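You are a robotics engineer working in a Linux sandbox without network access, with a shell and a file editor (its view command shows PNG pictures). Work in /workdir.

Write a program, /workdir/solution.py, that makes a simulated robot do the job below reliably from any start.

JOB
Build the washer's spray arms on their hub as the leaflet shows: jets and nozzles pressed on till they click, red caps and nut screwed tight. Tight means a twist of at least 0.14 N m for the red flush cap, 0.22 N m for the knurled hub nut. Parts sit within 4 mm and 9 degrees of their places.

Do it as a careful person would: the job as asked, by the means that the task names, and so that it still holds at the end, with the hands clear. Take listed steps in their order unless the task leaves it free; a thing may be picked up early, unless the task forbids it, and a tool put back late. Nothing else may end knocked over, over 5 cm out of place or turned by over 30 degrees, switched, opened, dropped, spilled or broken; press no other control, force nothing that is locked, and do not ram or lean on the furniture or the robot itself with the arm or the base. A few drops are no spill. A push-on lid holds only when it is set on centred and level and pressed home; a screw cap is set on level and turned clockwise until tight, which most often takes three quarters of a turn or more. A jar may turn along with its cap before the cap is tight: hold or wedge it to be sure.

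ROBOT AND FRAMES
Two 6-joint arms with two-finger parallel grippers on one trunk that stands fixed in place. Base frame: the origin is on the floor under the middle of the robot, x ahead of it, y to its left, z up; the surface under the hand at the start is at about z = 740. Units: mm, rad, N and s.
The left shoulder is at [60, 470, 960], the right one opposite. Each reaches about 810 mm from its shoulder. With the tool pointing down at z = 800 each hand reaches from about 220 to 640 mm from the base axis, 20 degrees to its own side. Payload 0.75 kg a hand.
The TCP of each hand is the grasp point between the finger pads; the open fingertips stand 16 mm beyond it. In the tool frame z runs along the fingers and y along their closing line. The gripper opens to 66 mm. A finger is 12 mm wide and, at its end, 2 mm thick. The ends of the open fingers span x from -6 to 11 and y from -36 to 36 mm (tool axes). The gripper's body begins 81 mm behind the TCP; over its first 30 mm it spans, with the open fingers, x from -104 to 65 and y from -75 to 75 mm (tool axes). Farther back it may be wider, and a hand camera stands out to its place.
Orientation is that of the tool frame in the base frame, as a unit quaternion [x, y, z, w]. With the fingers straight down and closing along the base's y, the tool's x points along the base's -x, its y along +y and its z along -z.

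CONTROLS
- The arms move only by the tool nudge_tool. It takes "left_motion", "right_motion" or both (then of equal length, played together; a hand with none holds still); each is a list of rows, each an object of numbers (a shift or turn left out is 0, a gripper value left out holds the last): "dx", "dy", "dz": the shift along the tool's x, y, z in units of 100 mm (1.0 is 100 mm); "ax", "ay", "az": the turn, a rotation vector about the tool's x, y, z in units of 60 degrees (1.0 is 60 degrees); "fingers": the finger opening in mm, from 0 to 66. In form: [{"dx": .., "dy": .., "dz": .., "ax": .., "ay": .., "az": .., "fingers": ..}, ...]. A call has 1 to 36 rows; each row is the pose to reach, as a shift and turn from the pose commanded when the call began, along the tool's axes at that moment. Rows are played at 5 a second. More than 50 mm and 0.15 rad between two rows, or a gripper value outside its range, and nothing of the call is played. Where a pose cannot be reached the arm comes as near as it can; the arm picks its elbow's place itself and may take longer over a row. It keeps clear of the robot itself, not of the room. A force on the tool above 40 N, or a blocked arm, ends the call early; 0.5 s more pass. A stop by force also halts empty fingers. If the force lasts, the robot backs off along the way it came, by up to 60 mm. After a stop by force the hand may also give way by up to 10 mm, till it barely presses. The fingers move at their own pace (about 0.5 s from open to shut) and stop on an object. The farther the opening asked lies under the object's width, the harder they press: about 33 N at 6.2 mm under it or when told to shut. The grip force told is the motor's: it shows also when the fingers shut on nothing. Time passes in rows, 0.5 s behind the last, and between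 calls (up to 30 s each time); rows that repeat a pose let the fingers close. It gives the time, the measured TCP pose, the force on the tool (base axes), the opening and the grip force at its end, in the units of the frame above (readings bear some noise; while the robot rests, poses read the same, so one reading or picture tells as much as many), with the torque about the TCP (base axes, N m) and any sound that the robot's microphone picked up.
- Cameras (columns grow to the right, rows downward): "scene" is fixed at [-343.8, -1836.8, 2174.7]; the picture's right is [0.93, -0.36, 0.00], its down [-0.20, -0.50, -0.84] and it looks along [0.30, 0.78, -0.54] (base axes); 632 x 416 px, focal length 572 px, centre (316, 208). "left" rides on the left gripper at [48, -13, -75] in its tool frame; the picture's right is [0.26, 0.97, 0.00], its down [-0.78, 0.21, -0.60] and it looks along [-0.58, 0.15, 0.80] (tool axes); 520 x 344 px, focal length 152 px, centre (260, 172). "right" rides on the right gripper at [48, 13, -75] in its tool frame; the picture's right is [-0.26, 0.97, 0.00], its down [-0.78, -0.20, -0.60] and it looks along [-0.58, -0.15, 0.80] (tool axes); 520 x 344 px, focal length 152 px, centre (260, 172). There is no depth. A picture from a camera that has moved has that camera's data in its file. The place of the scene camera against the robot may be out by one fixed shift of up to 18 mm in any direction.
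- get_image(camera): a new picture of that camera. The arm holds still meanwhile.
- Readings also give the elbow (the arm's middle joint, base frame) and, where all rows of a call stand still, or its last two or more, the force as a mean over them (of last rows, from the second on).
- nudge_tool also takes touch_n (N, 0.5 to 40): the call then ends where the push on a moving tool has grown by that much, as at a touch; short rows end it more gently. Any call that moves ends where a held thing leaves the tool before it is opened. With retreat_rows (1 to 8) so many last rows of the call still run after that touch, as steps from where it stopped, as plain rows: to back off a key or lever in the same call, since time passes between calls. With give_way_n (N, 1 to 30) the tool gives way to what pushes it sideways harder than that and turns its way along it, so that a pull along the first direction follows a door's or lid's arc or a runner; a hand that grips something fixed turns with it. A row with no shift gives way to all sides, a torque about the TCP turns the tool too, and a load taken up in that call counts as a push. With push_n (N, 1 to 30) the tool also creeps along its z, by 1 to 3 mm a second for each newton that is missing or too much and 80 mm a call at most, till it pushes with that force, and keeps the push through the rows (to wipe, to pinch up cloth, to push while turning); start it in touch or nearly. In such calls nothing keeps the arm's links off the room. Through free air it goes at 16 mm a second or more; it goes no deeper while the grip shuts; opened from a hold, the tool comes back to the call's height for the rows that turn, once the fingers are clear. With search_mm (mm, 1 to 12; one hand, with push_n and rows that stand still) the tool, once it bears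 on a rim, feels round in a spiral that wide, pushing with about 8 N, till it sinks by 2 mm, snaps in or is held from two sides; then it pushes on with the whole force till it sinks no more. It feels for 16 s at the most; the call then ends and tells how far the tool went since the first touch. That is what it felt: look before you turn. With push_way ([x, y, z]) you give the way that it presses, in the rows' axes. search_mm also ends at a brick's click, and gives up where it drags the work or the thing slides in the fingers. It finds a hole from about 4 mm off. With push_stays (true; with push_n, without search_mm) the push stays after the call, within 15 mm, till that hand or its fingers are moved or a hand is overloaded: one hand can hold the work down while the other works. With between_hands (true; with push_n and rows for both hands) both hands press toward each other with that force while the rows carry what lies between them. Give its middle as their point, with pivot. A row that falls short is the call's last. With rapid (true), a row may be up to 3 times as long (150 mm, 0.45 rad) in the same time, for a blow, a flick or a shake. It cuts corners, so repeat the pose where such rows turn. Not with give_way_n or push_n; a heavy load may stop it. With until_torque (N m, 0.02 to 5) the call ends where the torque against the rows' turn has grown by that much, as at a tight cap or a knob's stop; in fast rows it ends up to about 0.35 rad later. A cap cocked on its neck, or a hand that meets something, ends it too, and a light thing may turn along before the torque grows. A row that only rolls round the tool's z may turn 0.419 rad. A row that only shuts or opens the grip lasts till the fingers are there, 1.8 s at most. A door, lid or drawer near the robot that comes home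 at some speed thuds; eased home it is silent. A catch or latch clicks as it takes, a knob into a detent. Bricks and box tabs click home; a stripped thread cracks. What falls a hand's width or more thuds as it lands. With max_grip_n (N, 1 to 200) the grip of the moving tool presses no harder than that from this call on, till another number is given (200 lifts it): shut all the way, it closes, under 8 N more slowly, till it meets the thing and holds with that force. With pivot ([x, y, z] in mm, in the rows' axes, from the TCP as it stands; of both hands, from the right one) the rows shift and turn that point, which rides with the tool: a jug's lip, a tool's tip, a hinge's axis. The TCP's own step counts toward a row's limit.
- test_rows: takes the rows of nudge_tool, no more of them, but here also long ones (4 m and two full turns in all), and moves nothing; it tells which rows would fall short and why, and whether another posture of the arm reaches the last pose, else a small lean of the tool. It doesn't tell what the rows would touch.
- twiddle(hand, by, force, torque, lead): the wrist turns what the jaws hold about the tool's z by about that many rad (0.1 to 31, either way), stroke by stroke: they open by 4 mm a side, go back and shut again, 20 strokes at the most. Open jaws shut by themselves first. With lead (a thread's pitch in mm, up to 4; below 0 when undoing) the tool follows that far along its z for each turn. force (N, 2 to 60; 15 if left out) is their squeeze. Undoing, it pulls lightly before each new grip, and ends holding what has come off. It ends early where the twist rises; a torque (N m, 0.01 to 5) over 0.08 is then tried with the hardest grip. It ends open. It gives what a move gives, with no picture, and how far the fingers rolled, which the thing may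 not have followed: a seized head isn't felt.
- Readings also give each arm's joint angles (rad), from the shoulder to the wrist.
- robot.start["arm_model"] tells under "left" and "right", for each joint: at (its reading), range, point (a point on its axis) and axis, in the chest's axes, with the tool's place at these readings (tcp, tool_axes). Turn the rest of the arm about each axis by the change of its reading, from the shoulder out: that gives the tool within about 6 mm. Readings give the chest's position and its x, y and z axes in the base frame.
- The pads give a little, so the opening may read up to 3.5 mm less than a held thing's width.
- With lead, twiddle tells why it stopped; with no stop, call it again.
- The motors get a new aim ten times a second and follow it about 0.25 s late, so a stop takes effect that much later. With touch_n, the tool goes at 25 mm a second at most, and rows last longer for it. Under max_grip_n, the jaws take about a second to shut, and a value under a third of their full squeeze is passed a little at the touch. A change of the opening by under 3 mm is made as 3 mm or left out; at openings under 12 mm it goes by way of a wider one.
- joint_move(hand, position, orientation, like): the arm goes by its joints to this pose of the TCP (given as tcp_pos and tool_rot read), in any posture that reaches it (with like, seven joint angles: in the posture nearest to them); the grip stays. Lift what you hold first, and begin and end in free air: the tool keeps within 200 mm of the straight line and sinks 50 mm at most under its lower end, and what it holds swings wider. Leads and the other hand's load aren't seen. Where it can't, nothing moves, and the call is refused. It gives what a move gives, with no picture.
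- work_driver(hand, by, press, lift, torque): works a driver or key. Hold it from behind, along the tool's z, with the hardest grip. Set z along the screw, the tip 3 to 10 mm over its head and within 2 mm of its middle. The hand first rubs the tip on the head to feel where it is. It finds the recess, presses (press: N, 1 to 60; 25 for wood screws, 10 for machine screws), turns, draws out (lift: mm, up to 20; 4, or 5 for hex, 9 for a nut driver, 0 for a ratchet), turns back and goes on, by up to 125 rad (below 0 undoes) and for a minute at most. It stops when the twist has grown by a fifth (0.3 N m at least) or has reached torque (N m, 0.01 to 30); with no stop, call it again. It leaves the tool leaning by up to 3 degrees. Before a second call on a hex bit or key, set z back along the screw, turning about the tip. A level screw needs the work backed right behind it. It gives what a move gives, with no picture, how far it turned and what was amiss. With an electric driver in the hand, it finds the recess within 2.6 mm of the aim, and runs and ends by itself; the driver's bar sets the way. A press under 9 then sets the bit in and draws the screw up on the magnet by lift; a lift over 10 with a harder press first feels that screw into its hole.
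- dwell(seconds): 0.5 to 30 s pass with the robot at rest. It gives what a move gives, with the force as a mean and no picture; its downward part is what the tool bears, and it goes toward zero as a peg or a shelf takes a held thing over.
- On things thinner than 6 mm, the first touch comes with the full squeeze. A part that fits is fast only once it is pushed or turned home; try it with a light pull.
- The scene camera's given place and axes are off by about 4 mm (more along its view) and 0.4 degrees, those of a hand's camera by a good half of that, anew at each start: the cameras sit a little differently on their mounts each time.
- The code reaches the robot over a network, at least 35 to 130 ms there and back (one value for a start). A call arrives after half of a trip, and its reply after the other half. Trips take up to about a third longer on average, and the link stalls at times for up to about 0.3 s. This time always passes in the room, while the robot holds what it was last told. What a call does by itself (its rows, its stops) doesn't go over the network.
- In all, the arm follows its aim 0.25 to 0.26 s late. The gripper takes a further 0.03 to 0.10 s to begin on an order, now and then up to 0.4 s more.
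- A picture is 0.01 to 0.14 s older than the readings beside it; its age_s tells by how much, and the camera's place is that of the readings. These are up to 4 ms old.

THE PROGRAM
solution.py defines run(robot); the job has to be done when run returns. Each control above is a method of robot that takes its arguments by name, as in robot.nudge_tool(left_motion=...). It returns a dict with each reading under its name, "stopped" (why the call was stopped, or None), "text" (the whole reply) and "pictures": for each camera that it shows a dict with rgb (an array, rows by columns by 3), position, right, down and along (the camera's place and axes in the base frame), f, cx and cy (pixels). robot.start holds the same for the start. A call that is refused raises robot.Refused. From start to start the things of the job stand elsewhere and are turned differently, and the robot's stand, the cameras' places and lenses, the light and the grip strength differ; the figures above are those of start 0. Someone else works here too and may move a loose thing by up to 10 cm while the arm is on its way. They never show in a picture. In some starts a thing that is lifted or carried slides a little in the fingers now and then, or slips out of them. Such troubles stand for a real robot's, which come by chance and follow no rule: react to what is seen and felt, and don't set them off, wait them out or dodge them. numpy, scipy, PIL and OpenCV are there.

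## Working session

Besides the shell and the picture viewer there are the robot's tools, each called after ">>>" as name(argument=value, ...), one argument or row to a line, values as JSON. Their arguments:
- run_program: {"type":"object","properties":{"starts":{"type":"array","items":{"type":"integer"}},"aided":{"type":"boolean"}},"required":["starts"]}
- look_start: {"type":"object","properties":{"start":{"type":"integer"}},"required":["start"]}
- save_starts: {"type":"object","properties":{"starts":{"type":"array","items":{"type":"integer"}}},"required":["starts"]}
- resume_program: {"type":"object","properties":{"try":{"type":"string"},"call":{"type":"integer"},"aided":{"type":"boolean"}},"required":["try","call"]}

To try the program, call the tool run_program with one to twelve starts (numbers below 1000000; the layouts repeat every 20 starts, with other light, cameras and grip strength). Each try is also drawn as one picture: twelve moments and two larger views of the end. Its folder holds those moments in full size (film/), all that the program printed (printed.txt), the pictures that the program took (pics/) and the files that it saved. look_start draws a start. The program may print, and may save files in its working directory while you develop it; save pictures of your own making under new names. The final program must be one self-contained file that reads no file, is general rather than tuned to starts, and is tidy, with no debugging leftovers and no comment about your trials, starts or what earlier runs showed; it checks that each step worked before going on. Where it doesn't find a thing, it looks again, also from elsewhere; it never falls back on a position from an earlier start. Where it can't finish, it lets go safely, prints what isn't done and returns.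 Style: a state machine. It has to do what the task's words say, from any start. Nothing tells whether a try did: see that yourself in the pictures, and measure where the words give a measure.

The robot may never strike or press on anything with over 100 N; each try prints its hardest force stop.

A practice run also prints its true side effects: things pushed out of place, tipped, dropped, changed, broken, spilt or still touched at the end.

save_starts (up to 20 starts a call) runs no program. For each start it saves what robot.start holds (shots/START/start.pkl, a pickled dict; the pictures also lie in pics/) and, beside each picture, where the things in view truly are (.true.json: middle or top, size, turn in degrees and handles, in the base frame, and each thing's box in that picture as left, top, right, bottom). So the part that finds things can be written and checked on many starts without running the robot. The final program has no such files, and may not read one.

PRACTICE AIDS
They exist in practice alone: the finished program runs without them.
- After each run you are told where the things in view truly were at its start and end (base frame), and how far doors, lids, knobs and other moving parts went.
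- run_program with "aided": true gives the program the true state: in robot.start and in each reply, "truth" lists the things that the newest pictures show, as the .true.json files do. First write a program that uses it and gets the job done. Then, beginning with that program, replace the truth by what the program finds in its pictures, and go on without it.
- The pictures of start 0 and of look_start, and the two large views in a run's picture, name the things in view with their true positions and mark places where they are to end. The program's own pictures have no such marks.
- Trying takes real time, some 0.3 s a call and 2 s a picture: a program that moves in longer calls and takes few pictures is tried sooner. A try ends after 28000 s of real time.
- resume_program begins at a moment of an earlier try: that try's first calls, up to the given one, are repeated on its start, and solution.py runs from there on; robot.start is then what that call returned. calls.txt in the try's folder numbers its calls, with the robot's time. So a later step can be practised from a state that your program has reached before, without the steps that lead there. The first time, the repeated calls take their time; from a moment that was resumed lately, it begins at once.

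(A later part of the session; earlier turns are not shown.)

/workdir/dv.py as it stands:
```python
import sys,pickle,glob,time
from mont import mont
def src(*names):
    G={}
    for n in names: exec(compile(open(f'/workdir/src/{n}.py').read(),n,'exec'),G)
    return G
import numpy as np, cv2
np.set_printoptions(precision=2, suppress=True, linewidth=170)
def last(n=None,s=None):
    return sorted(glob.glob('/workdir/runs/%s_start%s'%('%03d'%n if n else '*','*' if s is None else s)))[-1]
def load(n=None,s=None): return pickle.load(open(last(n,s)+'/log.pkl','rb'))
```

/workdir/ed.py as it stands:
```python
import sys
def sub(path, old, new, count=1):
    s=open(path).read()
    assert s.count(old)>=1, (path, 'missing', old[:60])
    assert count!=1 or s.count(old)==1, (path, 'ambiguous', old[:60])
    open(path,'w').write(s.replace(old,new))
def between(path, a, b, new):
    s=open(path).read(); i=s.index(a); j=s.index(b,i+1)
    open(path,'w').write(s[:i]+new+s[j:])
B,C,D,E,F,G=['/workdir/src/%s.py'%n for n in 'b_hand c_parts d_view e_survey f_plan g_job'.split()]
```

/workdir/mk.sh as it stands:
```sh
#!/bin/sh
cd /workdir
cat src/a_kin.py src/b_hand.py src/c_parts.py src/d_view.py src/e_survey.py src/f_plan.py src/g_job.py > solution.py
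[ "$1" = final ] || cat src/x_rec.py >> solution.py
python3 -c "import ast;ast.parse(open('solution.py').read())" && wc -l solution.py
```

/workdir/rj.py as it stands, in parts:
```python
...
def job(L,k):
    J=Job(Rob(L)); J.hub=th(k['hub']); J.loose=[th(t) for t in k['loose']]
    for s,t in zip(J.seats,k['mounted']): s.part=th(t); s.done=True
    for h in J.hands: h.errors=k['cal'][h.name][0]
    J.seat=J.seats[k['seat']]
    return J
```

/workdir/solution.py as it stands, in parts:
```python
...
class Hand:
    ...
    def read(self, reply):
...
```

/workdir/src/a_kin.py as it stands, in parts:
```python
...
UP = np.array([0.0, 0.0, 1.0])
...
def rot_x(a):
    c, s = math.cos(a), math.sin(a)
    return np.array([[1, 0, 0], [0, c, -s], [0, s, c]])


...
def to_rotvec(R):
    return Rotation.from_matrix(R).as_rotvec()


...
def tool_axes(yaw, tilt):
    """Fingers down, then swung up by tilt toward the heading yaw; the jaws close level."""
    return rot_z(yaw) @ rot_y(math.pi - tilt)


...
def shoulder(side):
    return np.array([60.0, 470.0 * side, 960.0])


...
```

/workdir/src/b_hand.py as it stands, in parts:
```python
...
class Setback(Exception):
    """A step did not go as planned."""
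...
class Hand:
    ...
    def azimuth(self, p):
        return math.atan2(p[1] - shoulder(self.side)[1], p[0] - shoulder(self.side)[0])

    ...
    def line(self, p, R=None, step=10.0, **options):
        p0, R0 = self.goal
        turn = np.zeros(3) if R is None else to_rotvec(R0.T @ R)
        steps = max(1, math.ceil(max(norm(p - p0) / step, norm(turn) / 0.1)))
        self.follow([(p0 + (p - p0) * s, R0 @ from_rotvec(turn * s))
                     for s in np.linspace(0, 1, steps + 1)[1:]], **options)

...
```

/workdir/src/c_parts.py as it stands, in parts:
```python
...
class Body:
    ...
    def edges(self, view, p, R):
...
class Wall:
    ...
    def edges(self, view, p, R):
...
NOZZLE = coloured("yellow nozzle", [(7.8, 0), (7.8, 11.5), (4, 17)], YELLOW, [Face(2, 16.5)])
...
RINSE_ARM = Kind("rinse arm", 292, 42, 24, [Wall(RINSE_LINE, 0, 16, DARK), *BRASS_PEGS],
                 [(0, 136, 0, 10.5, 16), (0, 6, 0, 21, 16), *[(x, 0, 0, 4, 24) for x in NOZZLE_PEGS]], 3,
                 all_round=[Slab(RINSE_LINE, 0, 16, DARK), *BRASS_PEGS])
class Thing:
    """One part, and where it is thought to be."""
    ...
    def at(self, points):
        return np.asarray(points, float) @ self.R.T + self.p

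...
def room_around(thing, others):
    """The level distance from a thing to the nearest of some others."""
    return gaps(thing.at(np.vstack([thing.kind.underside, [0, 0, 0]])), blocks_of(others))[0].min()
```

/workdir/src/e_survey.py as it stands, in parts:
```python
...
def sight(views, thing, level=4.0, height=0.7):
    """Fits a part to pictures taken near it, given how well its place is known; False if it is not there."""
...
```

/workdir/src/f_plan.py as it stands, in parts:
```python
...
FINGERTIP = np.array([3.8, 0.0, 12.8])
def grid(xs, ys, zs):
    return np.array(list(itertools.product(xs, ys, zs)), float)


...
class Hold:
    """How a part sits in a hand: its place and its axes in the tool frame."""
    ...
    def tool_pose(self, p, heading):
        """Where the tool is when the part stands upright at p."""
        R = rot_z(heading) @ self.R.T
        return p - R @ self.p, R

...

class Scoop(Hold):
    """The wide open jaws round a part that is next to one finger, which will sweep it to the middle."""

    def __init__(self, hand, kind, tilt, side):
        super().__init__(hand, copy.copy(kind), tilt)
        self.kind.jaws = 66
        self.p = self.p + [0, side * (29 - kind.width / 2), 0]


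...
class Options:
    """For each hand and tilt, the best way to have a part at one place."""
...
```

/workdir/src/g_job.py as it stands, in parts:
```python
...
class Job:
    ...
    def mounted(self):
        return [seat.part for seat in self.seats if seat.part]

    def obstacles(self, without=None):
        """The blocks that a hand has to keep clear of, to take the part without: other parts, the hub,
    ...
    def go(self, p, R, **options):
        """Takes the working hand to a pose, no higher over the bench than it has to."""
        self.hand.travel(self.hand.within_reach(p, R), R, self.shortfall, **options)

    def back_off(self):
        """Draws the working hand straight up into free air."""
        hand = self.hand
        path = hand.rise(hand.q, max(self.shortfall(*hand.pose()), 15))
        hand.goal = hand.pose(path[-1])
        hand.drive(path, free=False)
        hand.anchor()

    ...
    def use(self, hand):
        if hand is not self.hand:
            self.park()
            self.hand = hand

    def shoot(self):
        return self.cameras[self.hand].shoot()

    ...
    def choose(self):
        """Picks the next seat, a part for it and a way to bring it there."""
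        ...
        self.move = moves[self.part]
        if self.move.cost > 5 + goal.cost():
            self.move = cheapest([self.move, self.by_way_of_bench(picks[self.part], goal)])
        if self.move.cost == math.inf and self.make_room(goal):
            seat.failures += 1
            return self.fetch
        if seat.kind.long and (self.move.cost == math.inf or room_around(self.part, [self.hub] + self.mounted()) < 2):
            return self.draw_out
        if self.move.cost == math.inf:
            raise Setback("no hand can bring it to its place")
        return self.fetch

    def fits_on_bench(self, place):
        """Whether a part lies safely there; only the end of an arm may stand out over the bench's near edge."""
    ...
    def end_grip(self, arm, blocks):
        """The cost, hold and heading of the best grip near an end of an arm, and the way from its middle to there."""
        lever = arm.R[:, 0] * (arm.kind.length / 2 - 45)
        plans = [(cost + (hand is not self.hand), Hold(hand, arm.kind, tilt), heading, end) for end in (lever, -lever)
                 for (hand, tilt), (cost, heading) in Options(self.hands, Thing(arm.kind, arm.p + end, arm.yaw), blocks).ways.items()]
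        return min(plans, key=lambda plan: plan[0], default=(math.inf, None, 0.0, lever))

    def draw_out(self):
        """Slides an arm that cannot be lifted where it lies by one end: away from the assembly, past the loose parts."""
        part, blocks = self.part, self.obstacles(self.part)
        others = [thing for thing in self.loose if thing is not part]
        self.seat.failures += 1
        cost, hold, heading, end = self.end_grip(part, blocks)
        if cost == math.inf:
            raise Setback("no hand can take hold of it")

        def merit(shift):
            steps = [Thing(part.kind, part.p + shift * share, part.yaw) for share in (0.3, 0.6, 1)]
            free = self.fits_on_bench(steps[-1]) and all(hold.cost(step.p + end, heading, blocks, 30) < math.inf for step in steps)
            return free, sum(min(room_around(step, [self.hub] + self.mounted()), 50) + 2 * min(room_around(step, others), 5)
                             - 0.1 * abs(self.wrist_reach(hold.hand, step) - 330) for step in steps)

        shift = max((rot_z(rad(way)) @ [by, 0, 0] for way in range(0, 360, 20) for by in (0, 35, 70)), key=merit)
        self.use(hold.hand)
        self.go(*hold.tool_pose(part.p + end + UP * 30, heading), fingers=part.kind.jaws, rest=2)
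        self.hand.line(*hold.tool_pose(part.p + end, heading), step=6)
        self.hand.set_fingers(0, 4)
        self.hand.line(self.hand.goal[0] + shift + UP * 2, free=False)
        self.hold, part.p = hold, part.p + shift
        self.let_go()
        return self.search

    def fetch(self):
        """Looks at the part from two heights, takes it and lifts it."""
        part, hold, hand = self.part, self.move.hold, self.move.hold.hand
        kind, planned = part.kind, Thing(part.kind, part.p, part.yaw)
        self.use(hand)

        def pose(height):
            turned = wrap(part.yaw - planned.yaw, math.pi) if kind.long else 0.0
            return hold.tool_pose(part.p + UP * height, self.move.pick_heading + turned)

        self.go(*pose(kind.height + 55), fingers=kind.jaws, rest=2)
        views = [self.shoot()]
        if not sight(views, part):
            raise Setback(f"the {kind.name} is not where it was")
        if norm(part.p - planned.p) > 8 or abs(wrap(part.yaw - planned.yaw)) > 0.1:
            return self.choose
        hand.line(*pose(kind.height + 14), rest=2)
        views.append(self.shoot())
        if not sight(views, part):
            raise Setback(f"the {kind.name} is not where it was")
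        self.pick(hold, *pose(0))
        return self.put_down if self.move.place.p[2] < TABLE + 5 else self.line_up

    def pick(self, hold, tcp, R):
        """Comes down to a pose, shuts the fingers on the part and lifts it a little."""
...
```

```bash
cd /workdir && cat > /tmp/e1.py <<'EOF'
from ed import *
sub(F,'''class Scoop(Hold):
    """The wide open jaws round a part that is next to one finger, which will sweep it to the middle."""

    def __init__(self, hand, kind, tilt, side):
        super().__init__(hand, copy.copy(kind), tilt)
        self.kind.jaws = 66
        self.p = self.p + [0, side * (29 - kind.width / 2), 0]
''','''class Sidelong(Hold):
    """The open jaws round a round part with the hand off to one side: rolled, or shifted, by a share of what the part
    allows. Shutting them brings the part to their middle and in line with them."""

    def __init__(self, hand, kind, tilt, rolled, shifted):
        super().__init__(hand, copy.copy(kind), tilt)
        aside = shifted * (28 - kind.width / 2)
        self.kind.jaws = kind.width + 10 + 2 * abs(aside)
        self.R = self.R @ rot_x(rolled * math.asin((0.7 * kind.height - 2) / (kind.width + 7))).T
        tips = (grid((8.6, -1), (self.kind.jaws / 2 + 2, -self.kind.jaws / 2 - 2), [16]) - FINGERTIP) @ self.R
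        self.p = FINGERTIP + [0, aside, 0] - self.R[:, 2] * (2 - tips[:, 2].min())
''')
sub(G,'''        if self.move.cost == math.inf:
            raise Setback("no hand can bring it to its place")
        return self.fetch

    def fits_on_bench''','''        return self.fetch if self.move.cost < math.inf else self.pluck

    def fits_on_bench''')
sub(G,'''        cost, hold, heading, end = self.end_grip(part, blocks)
        if cost == math.inf:
            raise Setback("no hand can take hold of it")

        def merit''','''        cost, hold, heading, end = self.end_grip(part, blocks)
        if cost == math.inf:
            return self.pull_in

        def merit''')
sub(G,'''    def fetch(self):
''','''    def pull_in(self):
        """Reaches over an arm that lies crosswise too far out for a grip, and draws it nearer with the fingers' edges."""
        part, plans = self.part, []
        others = [thing for thing in [self.hub] + self.loose + self.mounted() if thing is not part]
        outward = part.R[:, 1] * np.sign(part.R[:, 1] @ (part.p - shoulder(np.sign(part.p[1]))))
        steps = [Thing(part.kind, part.p - by * outward, part.yaw) for by in range(10, 81, 10)]
        end = next((step for step in steps[2:] if room_around(step, others) < 10), steps[-1])
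        for along, beyond in itertools.product((0, 35, -35, 70, -70, 110, -110), (30, 45, 60)):
            spot, stop = part.at([along, 0, 0]) + beyond * outward, end.at([along, 0, 0]) + 30 * outward
            for (hand, tilt), (cost, heading) in Options(self.hands, Thing(NOZZLE, spot), self.obstacles()).ways.items():
                hold = Hold(hand, NOZZLE, tilt)
                plans.append((cost + hold.cost(stop, heading, self.obstacles(part), 30) + abs(along) / 8, hold, heading, spot, stop))
        cost, hold, heading, spot, stop = min(plans, key=lambda plan: plan[0], default=[math.inf] * 5)
        if cost == math.inf:
            raise Setback("no hand can take hold of it")
        self.use(hold.hand)
        self.go(*hold.tool_pose(spot + UP * 35, heading), fingers=NOZZLE.jaws, rest=2)
        for p in (spot, stop, stop + 8 * outward + 4 * UP):
            self.hand.line(*hold.tool_pose(p, heading), step=5, free=False)
        part.p = end.p
        self.back_off()
        return self.search

    def pluck(self):
        """Takes a round part that lies too close to the assembly with the hand off to one side, to set it down elsewhere."""
        part, blocks = self.part, self.obstacles(self.part)
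        self.seat.failures += 1
        takes = [(Sidelong(hand, part.kind, tilt, side * rolled, side * shifted), 8 * rolled) for hand in self.hands
                 for tilt in TILTS for side in (1, -1) for rolled, shifted in ((0, 1), (0.6, 0), (1, 0))]
        cost, take, heading = min(((take.cost(part.p, heading, blocks, 30) + risk, take, heading) for take, risk in takes
                                   for heading in take.hand.azimuth(part.p) + np.radians(np.arange(-128, 129, 8))),
                                  key=lambda plan: plan[0])
        if cost == math.inf:
            raise Setback("no hand can bring it to its place")
        self.use(take.hand)
        self.go(*take.tool_pose(part.p + UP * 45, heading), fingers=take.kind.jaws, rest=2)
        if not sight([self.shoot()], part):
            raise Setback(f"the {part.kind.name} is not where it was")
        self.pick(Hold(take.hand, part.kind, take.tilt), *take.tool_pose(part.p, heading))
        return self.set_aside

    def fetch(self):
''')
EOF
PYTHONPATH=. python3 /tmp/e1.py && cat src/x_rec.py && cat rj.py && python3 tr.py 57 83 | tail -40 | cut -c1-200
```

```text
# ---- development only
import pickle, time, traceback, copy
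np.set_printoptions(precision=2, suppress=True, linewidth=170)
LOG = []
class Recorder:
    def __init__(s, robot):
        s.r = robot; s.start = robot.start; s.Refused = robot.Refused; LOG.append(('start', {}, robot.start))
    def __getattr__(s, name):
        def call(**kw):
            try: rep = getattr(s.r, name)(**kw)
            except s.r.Refused as e:
                LOG.append((name, kw, str(e))); raise
            keep = dict(rep)
            if name == 'get_image':
                keep['pictures'] = {k: dict(v, rgb=cv2.imencode('.jpg', v['rgb'], [cv2.IMWRITE_JPEG_QUALITY, 97, cv2.IMWRITE_JPEG_SAMPLING_FACTOR, cv2.IMWRITE_JPEG_SAMPLING_FACTOR_444])[1]) for k, v in rep['pictures'].items()}
            else: keep['pictures'] = {}
            keep['text'] = keep['text'][-400:] if keep.get('stopped') or keep.get('heard') else ''
            LOG.append((name, kw, keep)); return rep
        return call
NOTES = []
def note(tag, **kw): NOTES.append((len(LOG) - 1, tag, kw))
def _th(t): return None if t is None else (t.kind.name, t.p.copy(), t.R.copy(), t.match)
def _snap(J):
    return dict(hand=J.hand.name, seat=J.seats.index(J.seat), part=_th(J.part), place=_th(getattr(J, 'place', None)), hub=_th(J.hub),
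                hold=J.hold and (J.hold.p.copy(), J.hold.R.copy(), J.hold.tilt), pose=J.hand.pose(), goal=J.hand.goal,
                loose=[_th(t) for t in J.loose], mounted=[_th(t) for t in J.mounted()],
                move=J.move and J.move.hold and (J.move.cost, J.move.hold.hand.name, J.move.hold.tilt, J.move.pick_heading, _th(J.move.place), J.move.place_heading),
                cal={h.name: (h.errors.copy(), J.cameras[h].mount_error.copy(), J.cameras[h].white.copy(), h.forth.copy(), h.back.copy()) for h in J.hands})
def _wrap(name):
    f = getattr(Job, name)
    @functools.wraps(f)
    def g(J, *a, **k):
        note('>' + name, args=[x for x in a if isinstance(x, (int, float))], **_snap(J))
        try: r = f(J, *a, **k)
        except Exception as e:
            note('!' + name, error=repr(e), **_snap(J)); raise
        note('<' + name, result=((r[1], r[0] and r[0].lean, r[0] and r[0].p) if name == 'standing' else None), **_snap(J)); return r
    setattr(Job, name, g)
for _n in list(vars(Job)):
    if callable(vars(Job)[_n]) and not isinstance(vars(Job)[_n], staticmethod) and _n not in ('__init__', 'run', 'carrier', 'straight_place', 'mounted', 'obstacles', 'held_at', 'shoot', 'free_places', 'go', 'use', 'carry', 'shortfall', 'on_peg', 'holds_on', 'clicked', 'report', 'measure', 'fits_on_bench'): _wrap(_n)
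_adjust = adjust
def adjust(views, things, *a, **k):
    before = [_th(t) for t in things]; _adjust(views, things, *a, **k)
    if len(views) < 6: note('adjust', before=before, after=[_th(t) for t in things], views=[(v.index, v.position.copy(), v.axes.copy(), v.wobble.copy()) for v in views])
_vinit = View.__init__
def _vi(v, *a):
    v.index = len(LOG) - 1; _vinit(v, *a)
View.__init__ = _vi
_drive = Hand.drive
def _dr(h, path, *a, **k):
    try: _drive(h, path, *a, **k)
    finally: note('drive', hand=h.name, goal=h.goal, pose=h.pose(), push=k.get('push'), force=h.force, torque=h.torque, opening=h.opening, heard=h.heard[-60:])
Hand.drive = _dr
_run = run
def run(robot):
    try: _run(Recorder(robot))
    finally: pickle.dump((LOG, NOTES), open('log.pkl', 'wb'))
# rebuild a Job from a log: job(run,start,call)
from dv import *
G=src('a_kin','b_hand','c_parts','d_view','e_survey','f_plan','g_job'); globals().update({k:v for k,v in G.items() if not k.startswith('__')})
class Rob:
    def __init__(s,L): s.start=L[0][2]
KK={k.name:k for k in G.values() if isinstance(k,Kind)}
def th(t):
    x=Thing(KK[t[0]],t[1]); x.R=t[2].copy(); return x
def job(L,k):
    J=Job(Rob(L)); J.hub=th(k['hub']); J.loose=[th(t) for t in k['loose']]
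    for s,t in zip(J.seats,k['mounted']): s.part=th(t); s.done=True
    for h in J.hands: h.errors=k['cal'][h.name][0]
    J.seat=J.seats[k['seat']]
    return J
475 822s !choose Setback('no hand can bring it to its place')
475 822s >recover  l seat 7
478 826s >search  l seat 7
490 850s !choose Setback('no hand can bring it to its place')
490 850s >recover  l seat 7
493 854s >search  l seat 7
505 877s !choose Setback('no hand can bring it to its place')
505 877s >recover  l seat 7
508 881s >search  l seat 7
520 904s !choose Setback('no hand can bring it to its place')
520 904s >recover  l seat 7
523 908s >search  l seat 7
535 931s !choose Setback('no hand can bring it to its place')
535 931s >recover  l seat 7
538 935s >search  l seat 7
550 958s !choose Setback('no hand can bring it to its place')
550 958s >recover  l seat 7
553 962s >search  l seat 7
565 985s !choose Setback('no hand can bring it to its place')
565 985s >recover  l seat 7
568 989s >search  l seat 7
580 1012s !choose Setback('no hand can bring it to its place')
580 1012s >recover  l seat 7
583 1017s >search  l seat 7
595 1040s !choose Setback('no hand can bring it to its place')
595 1040s >recover  l seat 7
598 1044s >search  l seat 7
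610 1066s !choose Setback('no hand can bring it to its place')
610 1066s >recover  l seat 7
613 1070s >search  l seat 7
625 1094s !choose Setback('no hand can bring it to its place')
625 1094s >recover  l seat 7
628 1098s >search  l seat 7
640 1121s !choose Setback('no hand can bring it to its place')
640 1121s >recover  l seat 7
643 1126s >search  l seat 7
655 1148s !choose Setback('no hand can bring it to its place')
655 1148s >recover  l seat 7
658 1152s >search  l seat 7
658 1152s >finish  l seat 7
```

```bash
cd /workdir && cat > /tmp/t1.py <<'EOF'
from rj import *
import time
class Stop(Exception): pass
def probe(run,s):
    L,N=load(run,s); i,t,k=[x for x in N if x[1]=='>choose'][-1]
    print([ (i,t,k['seat']) for i,t,k in N if t in('>choose','!choose','!draw_out','!fetch')][-40:-25])
    J=job(L,k); J.reviewed=True
    t0=time.time(); st=J.choose(); print(st.__name__,J.part.kind.name,J.part.p,math.degrees(J.part.yaw),J.hub.p,time.time()-t0)
    def use(h):
        f=sys._getframe(1).f_locals
        print({a:(np.round(b,2) if isinstance(b,(float,np.ndarray)) else b) for a,b in f.items() if a in('cost','heading','spot','stop')},h.name)
        hold=f.get('take') or f.get('hold'); print('tilt',math.degrees(hold.tilt),hold.kind.jaws,hold.p,np.degrees(to_rotvec(tool_axes(0,hold.tilt)@hold.R)))
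        raise Stop
    J.use=use
    try:
        while 1: t0=time.time(); st=st(); print(st.__name__)
    except Stop: print(time.time()-t0)
    except Setback as e: print(e,time.time()-t0)
probe(57,83); probe(57,87)
EOF
PYTHONPATH=. python3 /tmp/t1.py
```

```text
Traceback (most recent call last):
  File "/tmp/t1.py", line 1, in <module>
    from rj import *
  File "/workdir/rj.py", line 2, in <module>
    from dv import *
  File "/workdir/dv.py", line 7, in <module>
    import numpy as np, cv2
ModuleNotFoundError: No module named 'cv2'
```

```bash
cd /workdir && PYTHONPATH=.:$PYTHONPATH python3 /tmp/t1.py
```

```text
[(74, '>choose', 0), (99, '>choose', 0), (115, '>choose', 1), (143, '>choose', 1), (168, '>choose', 2), (185, '>choose', 3), (211, '>choose', 3), (237, '>choose', 4), (266, '>choose', 5), (441, '>choose', 6), (445, '!fetch', 7), (460, '>choose', 7), (460, '!choose', 7), (475, '>choose', 7)]
pluck red cap [553.53  33.61 740.  ] -3.896623656306361e-09 [466.44   1.74 740.  ] 0.17038893699645996
{'cost': np.float64(8.16), 'heading': np.float64(-1.28)} left
tilt 35.0 36.8 [ 9.83  1.76 21.41] [ 9.48 -0.   -0.  ]
0.4557459354400635
[(74, '>choose', 0), (93, '>choose', 0), (119, '>choose', 0), (135, '>choose', 1)]
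draw_out rinse arm [ 685.44 -263.11  740.  ] 98.05660270624512 [467.92 102.21 740.  ] 0.24988627433776855
pull_in
{'spot': array([ 730. , -256.8,  740. ]), 'stop': array([ 635.94, -270.12,  740.  ]), 'cost': np.float64(4.58), 'heading': np.float64(0.31)} right
tilt 35.0 31.6 [10.39  0.   20.85] [0. 0. 0.]
0.32790303230285645
```

```bash
cd /workdir && python3 tr.py 57 87 | grep -n -m12 -B3 -A3 '!' | cut -c1-160 | head -60; python3 mkres.py 57 83 @460
```

```text
10-128 256s >put_down  l seat 1
11-135 266s >fetch  l seat 1 wash arm [454.2 344.2 740.0] cost 1.0 left tilt 0 pick 1 place [467.9 102.2 779.0] 270
12-147 287s >line_up  l seat 1
13:154 301s !line_up Setback('it meets something above its seat')
14-154 301s >recover  l seat 1
15-156 304s >line_up  l seat 1
16:162 312s !line_up Setback('it meets something above its seat')
17-162 312s >recover  l seat 1
18-164 314s >line_up  l seat 1
19-172 326s >slide_on  l seat 1
--
46-450 731s >fetch  l seat 7 red cap [626.7 419.9 740.0] cost 2.5 left tilt 35 pick 25 place [467.5 -50.8 803.0] -52
47-461 746s >line_up  l seat 7
48-467 756s >set_on  l seat 7
49:472 764s !set_on Setback('it stood on the rim')
50-472 764s >recover  l seat 7
51-474 766s >line_up  l seat 7
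52-479 770s >set_on  l seat 7
53:484 778s !set_on Setback('it stood on the rim')
54-484 778s >recover  l seat 7
55-486 780s >line_up  l seat 7
56-492 787s >set_on  l seat 7
57:497 795s !set_on Setback('it stood on the rim')
58-497 795s >recover  l seat 7
59-499 797s >line_up  l seat 7
60-504 801s >set_on  l seat 7
61:509 809s !set_on Setback('it stood on the rim')
62-509 809s >recover  l seat 7
63-511 812s >line_up  l seat 7
64-517 818s >set_on  l seat 7
65:522 825s !set_on Setback('it stood on the rim')
66-522 825s >recover  l seat 7
67-524 828s >line_up  l seat 7
68-530 834s >set_on  l seat 7
69:535 842s !set_on Setback('it stood on the rim')
70-535 842s >recover  l seat 7
71-537 844s >set_aside  l seat 7
72-537 844s >put_down  l seat 7
--
82-755 1201s >fetch  l seat 9 yellow nozzle [588.0 29.7 740.0] cost 6.9 left tilt 35 pick -55 place [283.3 -18.4 740.0] -95
83-767 1219s >put_down  l seat 9
84-774 1232s >fetch  l seat 9 rinse arm [612.3 -236.7 740.0] cost 9.9 right tilt 24 pick 99 place [317.9 101.7 740.0] 45
85:778 1249s !fetch Setback('the rinse arm is not where it was')
86-778 1249s >recover  r seat 9
87-781 1252s >search  r seat 9
88:787 1264s !draw_out Setback('no hand can take hold of it')
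89-787 1264s >recover  r seat 9
90-790 1270s >search  r seat 9
91:796 1280s !draw_out Setback('no hand can take hold of it')
92-796 1280s >recover  r seat 9
93-799 1285s >search  r seat 9
94:805 1295s !draw_out Setback('no hand can take hold of it')
95-805 1295s >recover  r seat 9
96-808 1300s >search  r seat 9
97-814 1312s !draw_out Setback('no hand can take hold of it')
2255 solution.py
resume try=057_start83 call=460
```

>>> resume_program(
  try="057_start83",
  call=460,
)

```text
start 83: the program ran to its end; ended at 2168 s after 862 calls; force stops 0; side effects: none; picture: runs/058_start83/film.png
truly, at the start (base frame, mm): grey wash arm middle [531.0, 257.0, 756.0], turned -6.0 degrees; black rinse arm middle [456.0, -233.0, 752.0], turned 178.0 degrees; green spacer middle [400.0, -137.0, 753.0], turned -148.0 degrees; white thrust ring middle [659.0, -65.0, 744.0], turned 34.0 degrees; white thrust ring middle [448.0, 141.0, 744.0], turned 172.0 degrees; blue jet middle [611.0, 113.0, 749.0], turned 3.0 degrees; blue jet middle [541.0, 112.0, 749.0], turned 164.0 degrees; blue jet middle [412.0, 371.0, 749.0], turned 19.0 degrees; red flush cap middle [609.0, 40.0, 748.0], turned -111.0 degrees; red flush cap middle [322.0, 263.0, 748.0], turned 34.0 degrees; yellow nozzle middle [455.0, -289.0, 748.0], turned -41.0 degrees; yellow nozzle middle [449.0, -334.0, 748.0], turned -159.0 degrees; yellow nozzle middle [641.0, -405.0, 748.0], turned -75.0 degrees; yellow nozzle middle [331.0, -397.0, 748.0], turned 35.0 degrees; yellow nozzle middle [526.0, -166.0, 748.0], turned 116.0 degrees; yellow nozzle middle [360.0, -43.0, 748.0], turned 113.0 degrees
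truly, at the end (base frame, mm): grey wash arm middle [470.0, 0.0, 795.0], turned -91.0 degrees; black rinse arm middle [470.0, 0.0, 841.0], turned 180.0 degrees; green spacer middle [470.0, 0.0, 816.0], turned -96.0 degrees; blue jet middle [470.0, -50.0, 812.0], turned -62.0 degrees; blue jet middle [469.0, -95.0, 812.0], turned -158.0 degrees; blue jet middle [471.0, 50.0, 812.0], turned 75.0 degrees; red flush cap middle [469.0, -153.0, 811.0], turned -170.0 degrees; red flush cap middle [472.0, 153.0, 811.0], turned 35.0 degrees; yellow nozzle middle [560.0, -1.0, 854.0], turned -28.0 degrees; yellow nozzle middle [520.0, -1.0, 853.0], turned -79.0 degrees; yellow nozzle middle [380.0, 0.0, 854.0], turned 19.0 degrees; yellow nozzle middle [340.0, 0.0, 853.0], turned 168.0 degrees; yellow nozzle middle [420.0, 0.0, 853.0], turned 75.0 degrees; knurled hub nut middle [470.0, 0.0, 862.0], turned 32.0 degrees; red clip middle [400.0, -615.0, 752.0], turned -90.0 degrees; blue stacking post middle [470.0, -620.0, 775.0], turned -90.0 degrees
yellow nozzle: it did not click
The spray arms are built.
```

```bash
cd /workdir && python3 tr.py 58 83 0 60 -d | cut -c1-190 | head -50; cat > /tmp/hook9.py <<'EOF'
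def hook(J):
    J.line_up = J.finish = lambda: print('stop here') or None
EOF
python3 mkres.py 57 87 @787 /tmp/hook9.py
```

```text
   3 drive l at [553.7 36.7 816.1] miss [0.4 -2.3 8.0] [-0.4 -0.4 -0.0] F [2 -2 2] T [0.08 0.08 0.00] op 36.8  
   5 drive l at [552.4 38.7 771.2] miss [-1.1 -0.0 3.2] [-0.1 -0.1 -0.2] F [-10 6 4] T [0.06 0.09 -0.01] op 36.8  
   6 drive l at [554.1 38.8 764.7] miss [0.7 0.1 1.7] [0.0 -0.3 0.1] F [-10 7 2] T [-0.02 0.06 -0.05] op 36.8  
   8 drive l at [554.4 38.1 764.4] miss [0.2 -0.1 0.1] [-0.0 -0.0 0.0] F [-3 2 1] T [-0.01 -0.05 0.02] op 26.9  
   9 drive l at [549.9 34.8 754.0] miss [-1.4 1.1 -1.1] [0.2 0.4 0.3] F [11 -7 -4] T [-0.06 -0.10 0.00] op 26.9  
9 808s >set_aside  l seat 7
9 808s >put_down  l seat 7
   10 drive l at [417.9 281.5 762.0] miss [-1.9 -0.1 -3.0] [0.2 0.4 -0.0] F [0 -0 2] T [0.06 -0.09 0.05] op 26.9  
   12 drive l at [422.2 281.0 745.2] miss [2.1 -0.5 0.2] [0.0 -0.1 -0.1] F [-5 0 1] T [0.05 -0.06 0.02] op 26.9  
   13 drive l at [421.4 280.8 740.9] miss [1.4 -0.5 2.4] [-0.7 0.1 0.3] F [-3 0 8] T [0.00 0.16 0.02] op 26.6  
   14 drive l at [421.0 280.9 741.1] miss [-0.3 0.1 0.2] [0.1 0.2 -0.0] F [-1 -0 -1] T [0.04 -0.08 0.02] op 26.6  
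   16 drive l at [423.0 280.2 771.3] miss [1.4 -0.5 2.4] [-0.1 -0.2 0.0] F [4 -0 -5] T [0.06 -0.11 0.01] op 42.6  
16 823s >fetch  l seat 7 red cap [421.4 280.8 740.0] cost 4.1 left tilt 0 pick -28 place [281.6 -39.2 740.0] -66
   17 drive l at [426.0 277.3 832.7] miss [1.4 -1.9 0.7] [-0.3 -0.5 -0.1] F [0 0 -4] T [-0.09 -0.10 -0.05] op 42.6  
   19 drive l at [421.7 278.3 792.0] miss [-0.6 0.2 1.0] [0.1 0.1 0.3] F [2 -0 2] T [0.01 0.07 -0.04] op 42.6  
   21 drive l at [421.8 278.3 763.7] miss [-0.5 0.3 -2.1] [0.2 0.2 -0.1] F [1 0 1] T [0.07 0.07 0.01] op 42.6  
   22 drive l at [421.0 278.4 760.0] miss [-1.3 0.4 -0.8] [0.3 0.5 -0.2] F [-2 2 2] T [0.06 0.05 0.06] op 42.6  
   24 drive l at [422.1 277.6 759.8] miss [-0.3 -0.4 0.0] [-0.2 0.1 -0.0] F [-1 -0 -1] T [0.05 0.07 0.06] op 26.6  
   25 drive l at [417.2 280.3 753.2] miss [-1.8 0.5 -1.6] [0.1 0.6 -0.1] F [-2 1 -4] T [-0.03 -0.07 -0.08] op 26.6  
25 838s >put_down  l seat 7
   26 drive l at [279.7 -38.3 764.6] miss [-2.0 0.8 -0.4] [0.1 -0.1 -0.5] F [-1 3 2] T [-0.08 -0.08 -0.06] op 26.6  
   28 drive l at [282.6 -39.4 746.3] miss [1.0 -0.2 1.3] [-0.0 0.0 0.0] F [0 -1 2] T [0.07 0.07 -0.06] op 26.6  
   29 drive l at [282.5 -38.9 740.8] miss [0.9 0.2 2.3] [0.1 0.1 0.2] F [-0 -2 4] T [0.11 0.10 -0.05] op 26.6  
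   30 drive l at [282.5 -39.0 740.8] miss [-0.0 -0.1 0.0] [-0.0 -0.0 -0.2] F [3 -7 -2] T [0.09 -0.01 0.06] op 26.6  
   32 drive l at [283.1 -40.4 769.5] miss [0.6 -1.5 0.7] [0.2 0.1 -0.2] F [-0 0 -4] T [-0.10 -0.10 0.06] op 42.6  
32 850s >fetch  l seat 7 red cap [282.5 -38.9 740.0] cost 0.1 right tilt 0 pick 63 place [463.3 -151.2 803.0] 38
   33 drive l at [300.1 521.0 1003.4] miss [0.1 1.0 3.4] [0.2 -0.8 0.0] F [4 0 2] T [0.01 0.04 0.04] op 42.6  
   34 drive r at [281.9 -34.7 830.3] miss [-2.3 1.1 -1.7] [-0.4 0.1 0.2] F [-3 -7 1] T [-0.05 0.04 0.06] op 42.6  
   36 drive r at [285.1 -34.8 791.6] miss [2.4 1.8 0.7] [0.0 -0.1 -0.1] F [0 2 2] T [-0.08 0.00 -0.03] op 42.6  
   38 drive r at [283.8 -37.4 767.0] miss [1.3 -0.7 1.3] [-0.1 0.1 -0.1] F [1 0 2] T [-0.10 0.01 -0.03] op 42.6  
   39 drive r at [283.6 -37.4 761.1] miss [1.1 -0.8 0.4] [-0.1 0.1 -0.1] F [1 1 2] T [-0.06 0.01 0.01] op 42.6  
   41 drive r at [283.9 -37.0 760.3] miss [0.1 0.1 -0.0] [0.0 -0.0 0.0] F [2 5 2] T [-0.14 0.15 0.00] op 26.9  
   42 drive r at [280.9 -43.3 750.4] miss [-1.1 -2.6 -4.4] [-0.7 0.3 -0.0] F [2 3 -4] T [0.11 0.00 -0.04] op 26.9  
42 875s >line_up  r seat 7
   43 drive r at [463.7 -154.3 855.3] miss [0.4 -3.2 1.3] [0.1 -0.1 -0.3] F [-7 -6 -0] T [0.01 -0.07 -0.07] op 26.9  
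   45 drive r at [460.3 -153.4 823.7] miss [0.1 -1.9 -2.5] [-0.3 0.1 -0.0] F [1 1 2] T [-0.08 0.07 0.08] op 26.9  
   47 drive r at [460.0 -151.6 815.5] miss [-0.2 -0.3 -0.7] [-0.0 0.2 0.1] F [1 0 3] T [-0.06 0.05 -0.07] op 26.9  
47 882s >set_on  r seat 7
   48 drive r at [469.3 -152.5 800.6] miss [2.5 -0.7 3.3] [0.2 -0.5 -0.3] F [1 1 9] T [-0.15 0.16 -0.03] op 26.9  
   49 drive r at [468.4 -152.6 800.5] miss [1.7 -0.6 0.4] [0.2 -0.2 -0.1] F [-4 -3 7] T [0.07 -0.01 -0.06] op 26.9 push 4 
   50 drive r at [468.3 -152.6 800.6] miss [1.6 -0.6 0.6] [0.1 -0.2 -0.1] F [-4 -3 8] T [0.12 -0.01 -0.03] op 26.9 push 4 
   51 drive r at [469.3 -151.9 806.4] miss [2.0 -0.7 0.7] [0.3 -0.1 -0.2] F [-6 -6 1] T [0.08 0.01 0.07] op 26.9  
   52 drive r at [469.2 -152.1 806.8] miss [-0.1 -0.2 0.4] [-0.1 0.0 0.0] F [-3 -2 -1] T [-0.05 0.03 0.03] op 26.9  
   54 drive r at [470.2 -150.9 836.9] miss [0.8 1.0 2.6] [0.1 -0.1 0.2] F [-1 -0 -4] T [0.05 -0.05 -0.03] op 42.9  
54 892s >tighten  r seat 7
   55 drive r at [470.4 -148.6 856.6] miss [1.6 -0.8 0.1] [0.2 -0.3 0.0] F [1 1 3] T [-0.07 0.00 -0.07] op 42.9  
   57 drive r at [467.1 -148.1 825.4] miss [0.1 -0.1 -1.5] [-0.3 0.0 0.2] F [2 1 2] T [-0.05 0.02 0.03] op 42.9  
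   60 drive r at [466.7 -148.1 824.3] miss [0.0 -0.0 -0.1] [-0.0 0.0 -0.0] F [-0 -0 -0] T [0.08 -0.03 0.02] op 26.9  
2255 solution.py
resume try=057_start87 call=787
```

```bash
cd /workdir && cat > /tmp/hook9.py <<'EOF'
def hook(J):
    J.part=[t for t in J.loose if t.kind is RINSE_ARM][0]; print('before',J.part.p,math.degrees(J.part.yaw))
    J.seat=J.seats[9]
    J.survey=J.pull_in
    def stop():
        print('after',J.part.p,math.degrees(J.part.yaw),J.part.match)
    J.choose=stop
EOF
python3 mkres.py 57 87 @74 /tmp/hook9.py
```

```text
2255 solution.py
resume try=057_start87 call=74
```

>>> resume_program(
  try="057_start87",
  call=74,
)

```text
start 87: the program ran to its end; ended at 180 s after 13 calls; force stops 0; side effects: none; picture: runs/059_start87/film.png
truly, at the start (base frame, mm): grey wash arm middle [458.0, 342.0, 756.0], turned 0.0 degrees; black rinse arm middle [613.0, -238.0, 752.0], turned 99.0 degrees; green spacer middle [501.0, -7.0, 753.0], turned 164.0 degrees; white thrust ring middle [564.0, 194.0, 744.0], turned 117.0 degrees; white thrust ring middle [595.0, 124.0, 744.0], turned -47.0 degrees; blue jet middle [463.0, 486.0, 749.0], turned 11.0 degrees; blue jet middle [382.0, 103.0, 749.0], turned -6.0 degrees; blue jet middle [368.0, 285.0, 749.0], turned -157.0 degrees; blue jet middle [417.0, 409.0, 749.0], turned 173.0 degrees; red flush cap middle [510.0, 483.0, 748.0], turned -138.0 degrees; red flush cap middle [630.0, 417.0, 748.0], turned 152.0 degrees; yellow nozzle middle [292.0, 194.0, 748.0], turned 131.0 degrees; yellow nozzle middle [341.0, -81.0, 748.0], turned 174.0 degrees; yellow nozzle middle [395.0, -114.0, 748.0], turned 102.0 degrees; yellow nozzle middle [399.0, -30.0, 748.0], turned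 40.0 degrees; yellow nozzle middle [527.0, -271.0, 748.0], turned 98.0 degrees
truly, at the end (base frame, mm): grey wash arm middle [458.0, 342.0, 756.0], turned 0.0 degrees; black rinse arm middle [574.0, -244.0, 752.0], turned 99.0 degrees; green spacer middle [501.0, -7.0, 753.0], turned 164.0 degrees; white thrust ring middle [564.0, 194.0, 744.0], turned 117.0 degrees; white thrust ring middle [595.0, 124.0, 744.0], turned -47.0 degrees; blue jet middle [463.0, 486.0, 749.0], turned 11.0 degrees; blue jet middle [382.0, 103.0, 749.0], turned -6.0 degrees; blue jet middle [368.0, 285.0, 749.0], turned -157.0 degrees; blue jet middle [417.0, 409.0, 749.0], turned 173.0 degrees; red flush cap middle [510.0, 483.0, 748.0], turned -138.0 degrees; red flush cap middle [630.0, 417.0, 748.0], turned 152.0 degrees; yellow nozzle middle [292.0, 194.0, 748.0], turned 131.0 degrees; yellow nozzle middle [341.0, -81.0, 748.0], turned 174.0 degrees; yellow nozzle middle [395.0, -114.0, 748.0], turned 102.0 degrees; yellow nozzle middle [399.0, -30.0, 748.0], turned 40.0 degrees; yellow nozzle middle [527.0, -271.0, 748.0], turned 98.0 degrees
before [ 612.33 -236.72  740.  ] 99.1402119583522
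after [ 572.66 -242.82  740.  ] 99.22499387298042 0.9557377049180328
Not done: white ring, wash arm, blue jet, blue jet, blue jet, blue jet, red cap, red cap, green spacer, rinse arm, yellow nozzle, yellow nozzle, yellow nozzle, yellow nozzle, yellow nozzle, yellow nozzle, white ring, hub nut
```

```bash
cd /workdir && cp -r src old/src_060 && ./mk.sh final && python3 -c "
import ast,re,collections
s=open('solution.py').read(); t=ast.parse(s)
names=collections.Counter(re.findall(r'[A-Za-z_]\w*',s))
defs=[n.name for n in ast.walk(t) if isinstance(n,(ast.FunctionDef,ast.ClassDef))]+[x.id for n in t.body if isinstance(n,ast.Assign) for tg in n.targets for x in ast.walk(tg) if isinstance(x,ast.Name)]
print('unused',[d for d in defs if names[d]<2]); print(max(map(len,s.splitlines())))
import solution
" && sed -n 1,32p solution.py && grep -n -i -E "open\(|pickle|truth|debug|trial|start [0-9]" solution.py; grep -n "print(" solution.py; timeout 60 python3 plansim.py 0.4 57:83 57:87 57:81
```

```text
2196 solution.py
unused []
138
"""Builds the washer's spray arms on their hub, in the leaflet's order.

The hand cameras survey the bench, which also calibrates the soft arms. A state machine (Job) then takes each part
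to its seat, slides, presses or screws it home, and checks it. Units are mm, rad and N, in the base frame.
"""
import copy
import functools
import itertools
import math
from typing import NamedTuple

import cv2
import numpy as np
from scipy.linalg import block_diag
from scipy.spatial.transform import Rotation

TABLE = 740.0
UP = np.array([0.0, 0.0, 1.0])
rad = math.radians


# ---------------------------------------------------------------- arm model

UPPER_ARM = np.array([59.55, 0.0, 300.0])
FOREARM = 300.0
WRIST_TO_TCP = 199.8


def rot_x(a):
    c, s = math.cos(a), math.sin(a)
    return np.array([[1, 0, 0], [0, c, -s], [0, s, c]])

1344:                print(f"{self.seat.kind.name}: {trouble}")
2192:        print("Not done: " + ", ".join(missing) if missing else "The spray arms are built.")
83 True  12s
87 True  13s
81 True hub nut>-185,119* 18s
```

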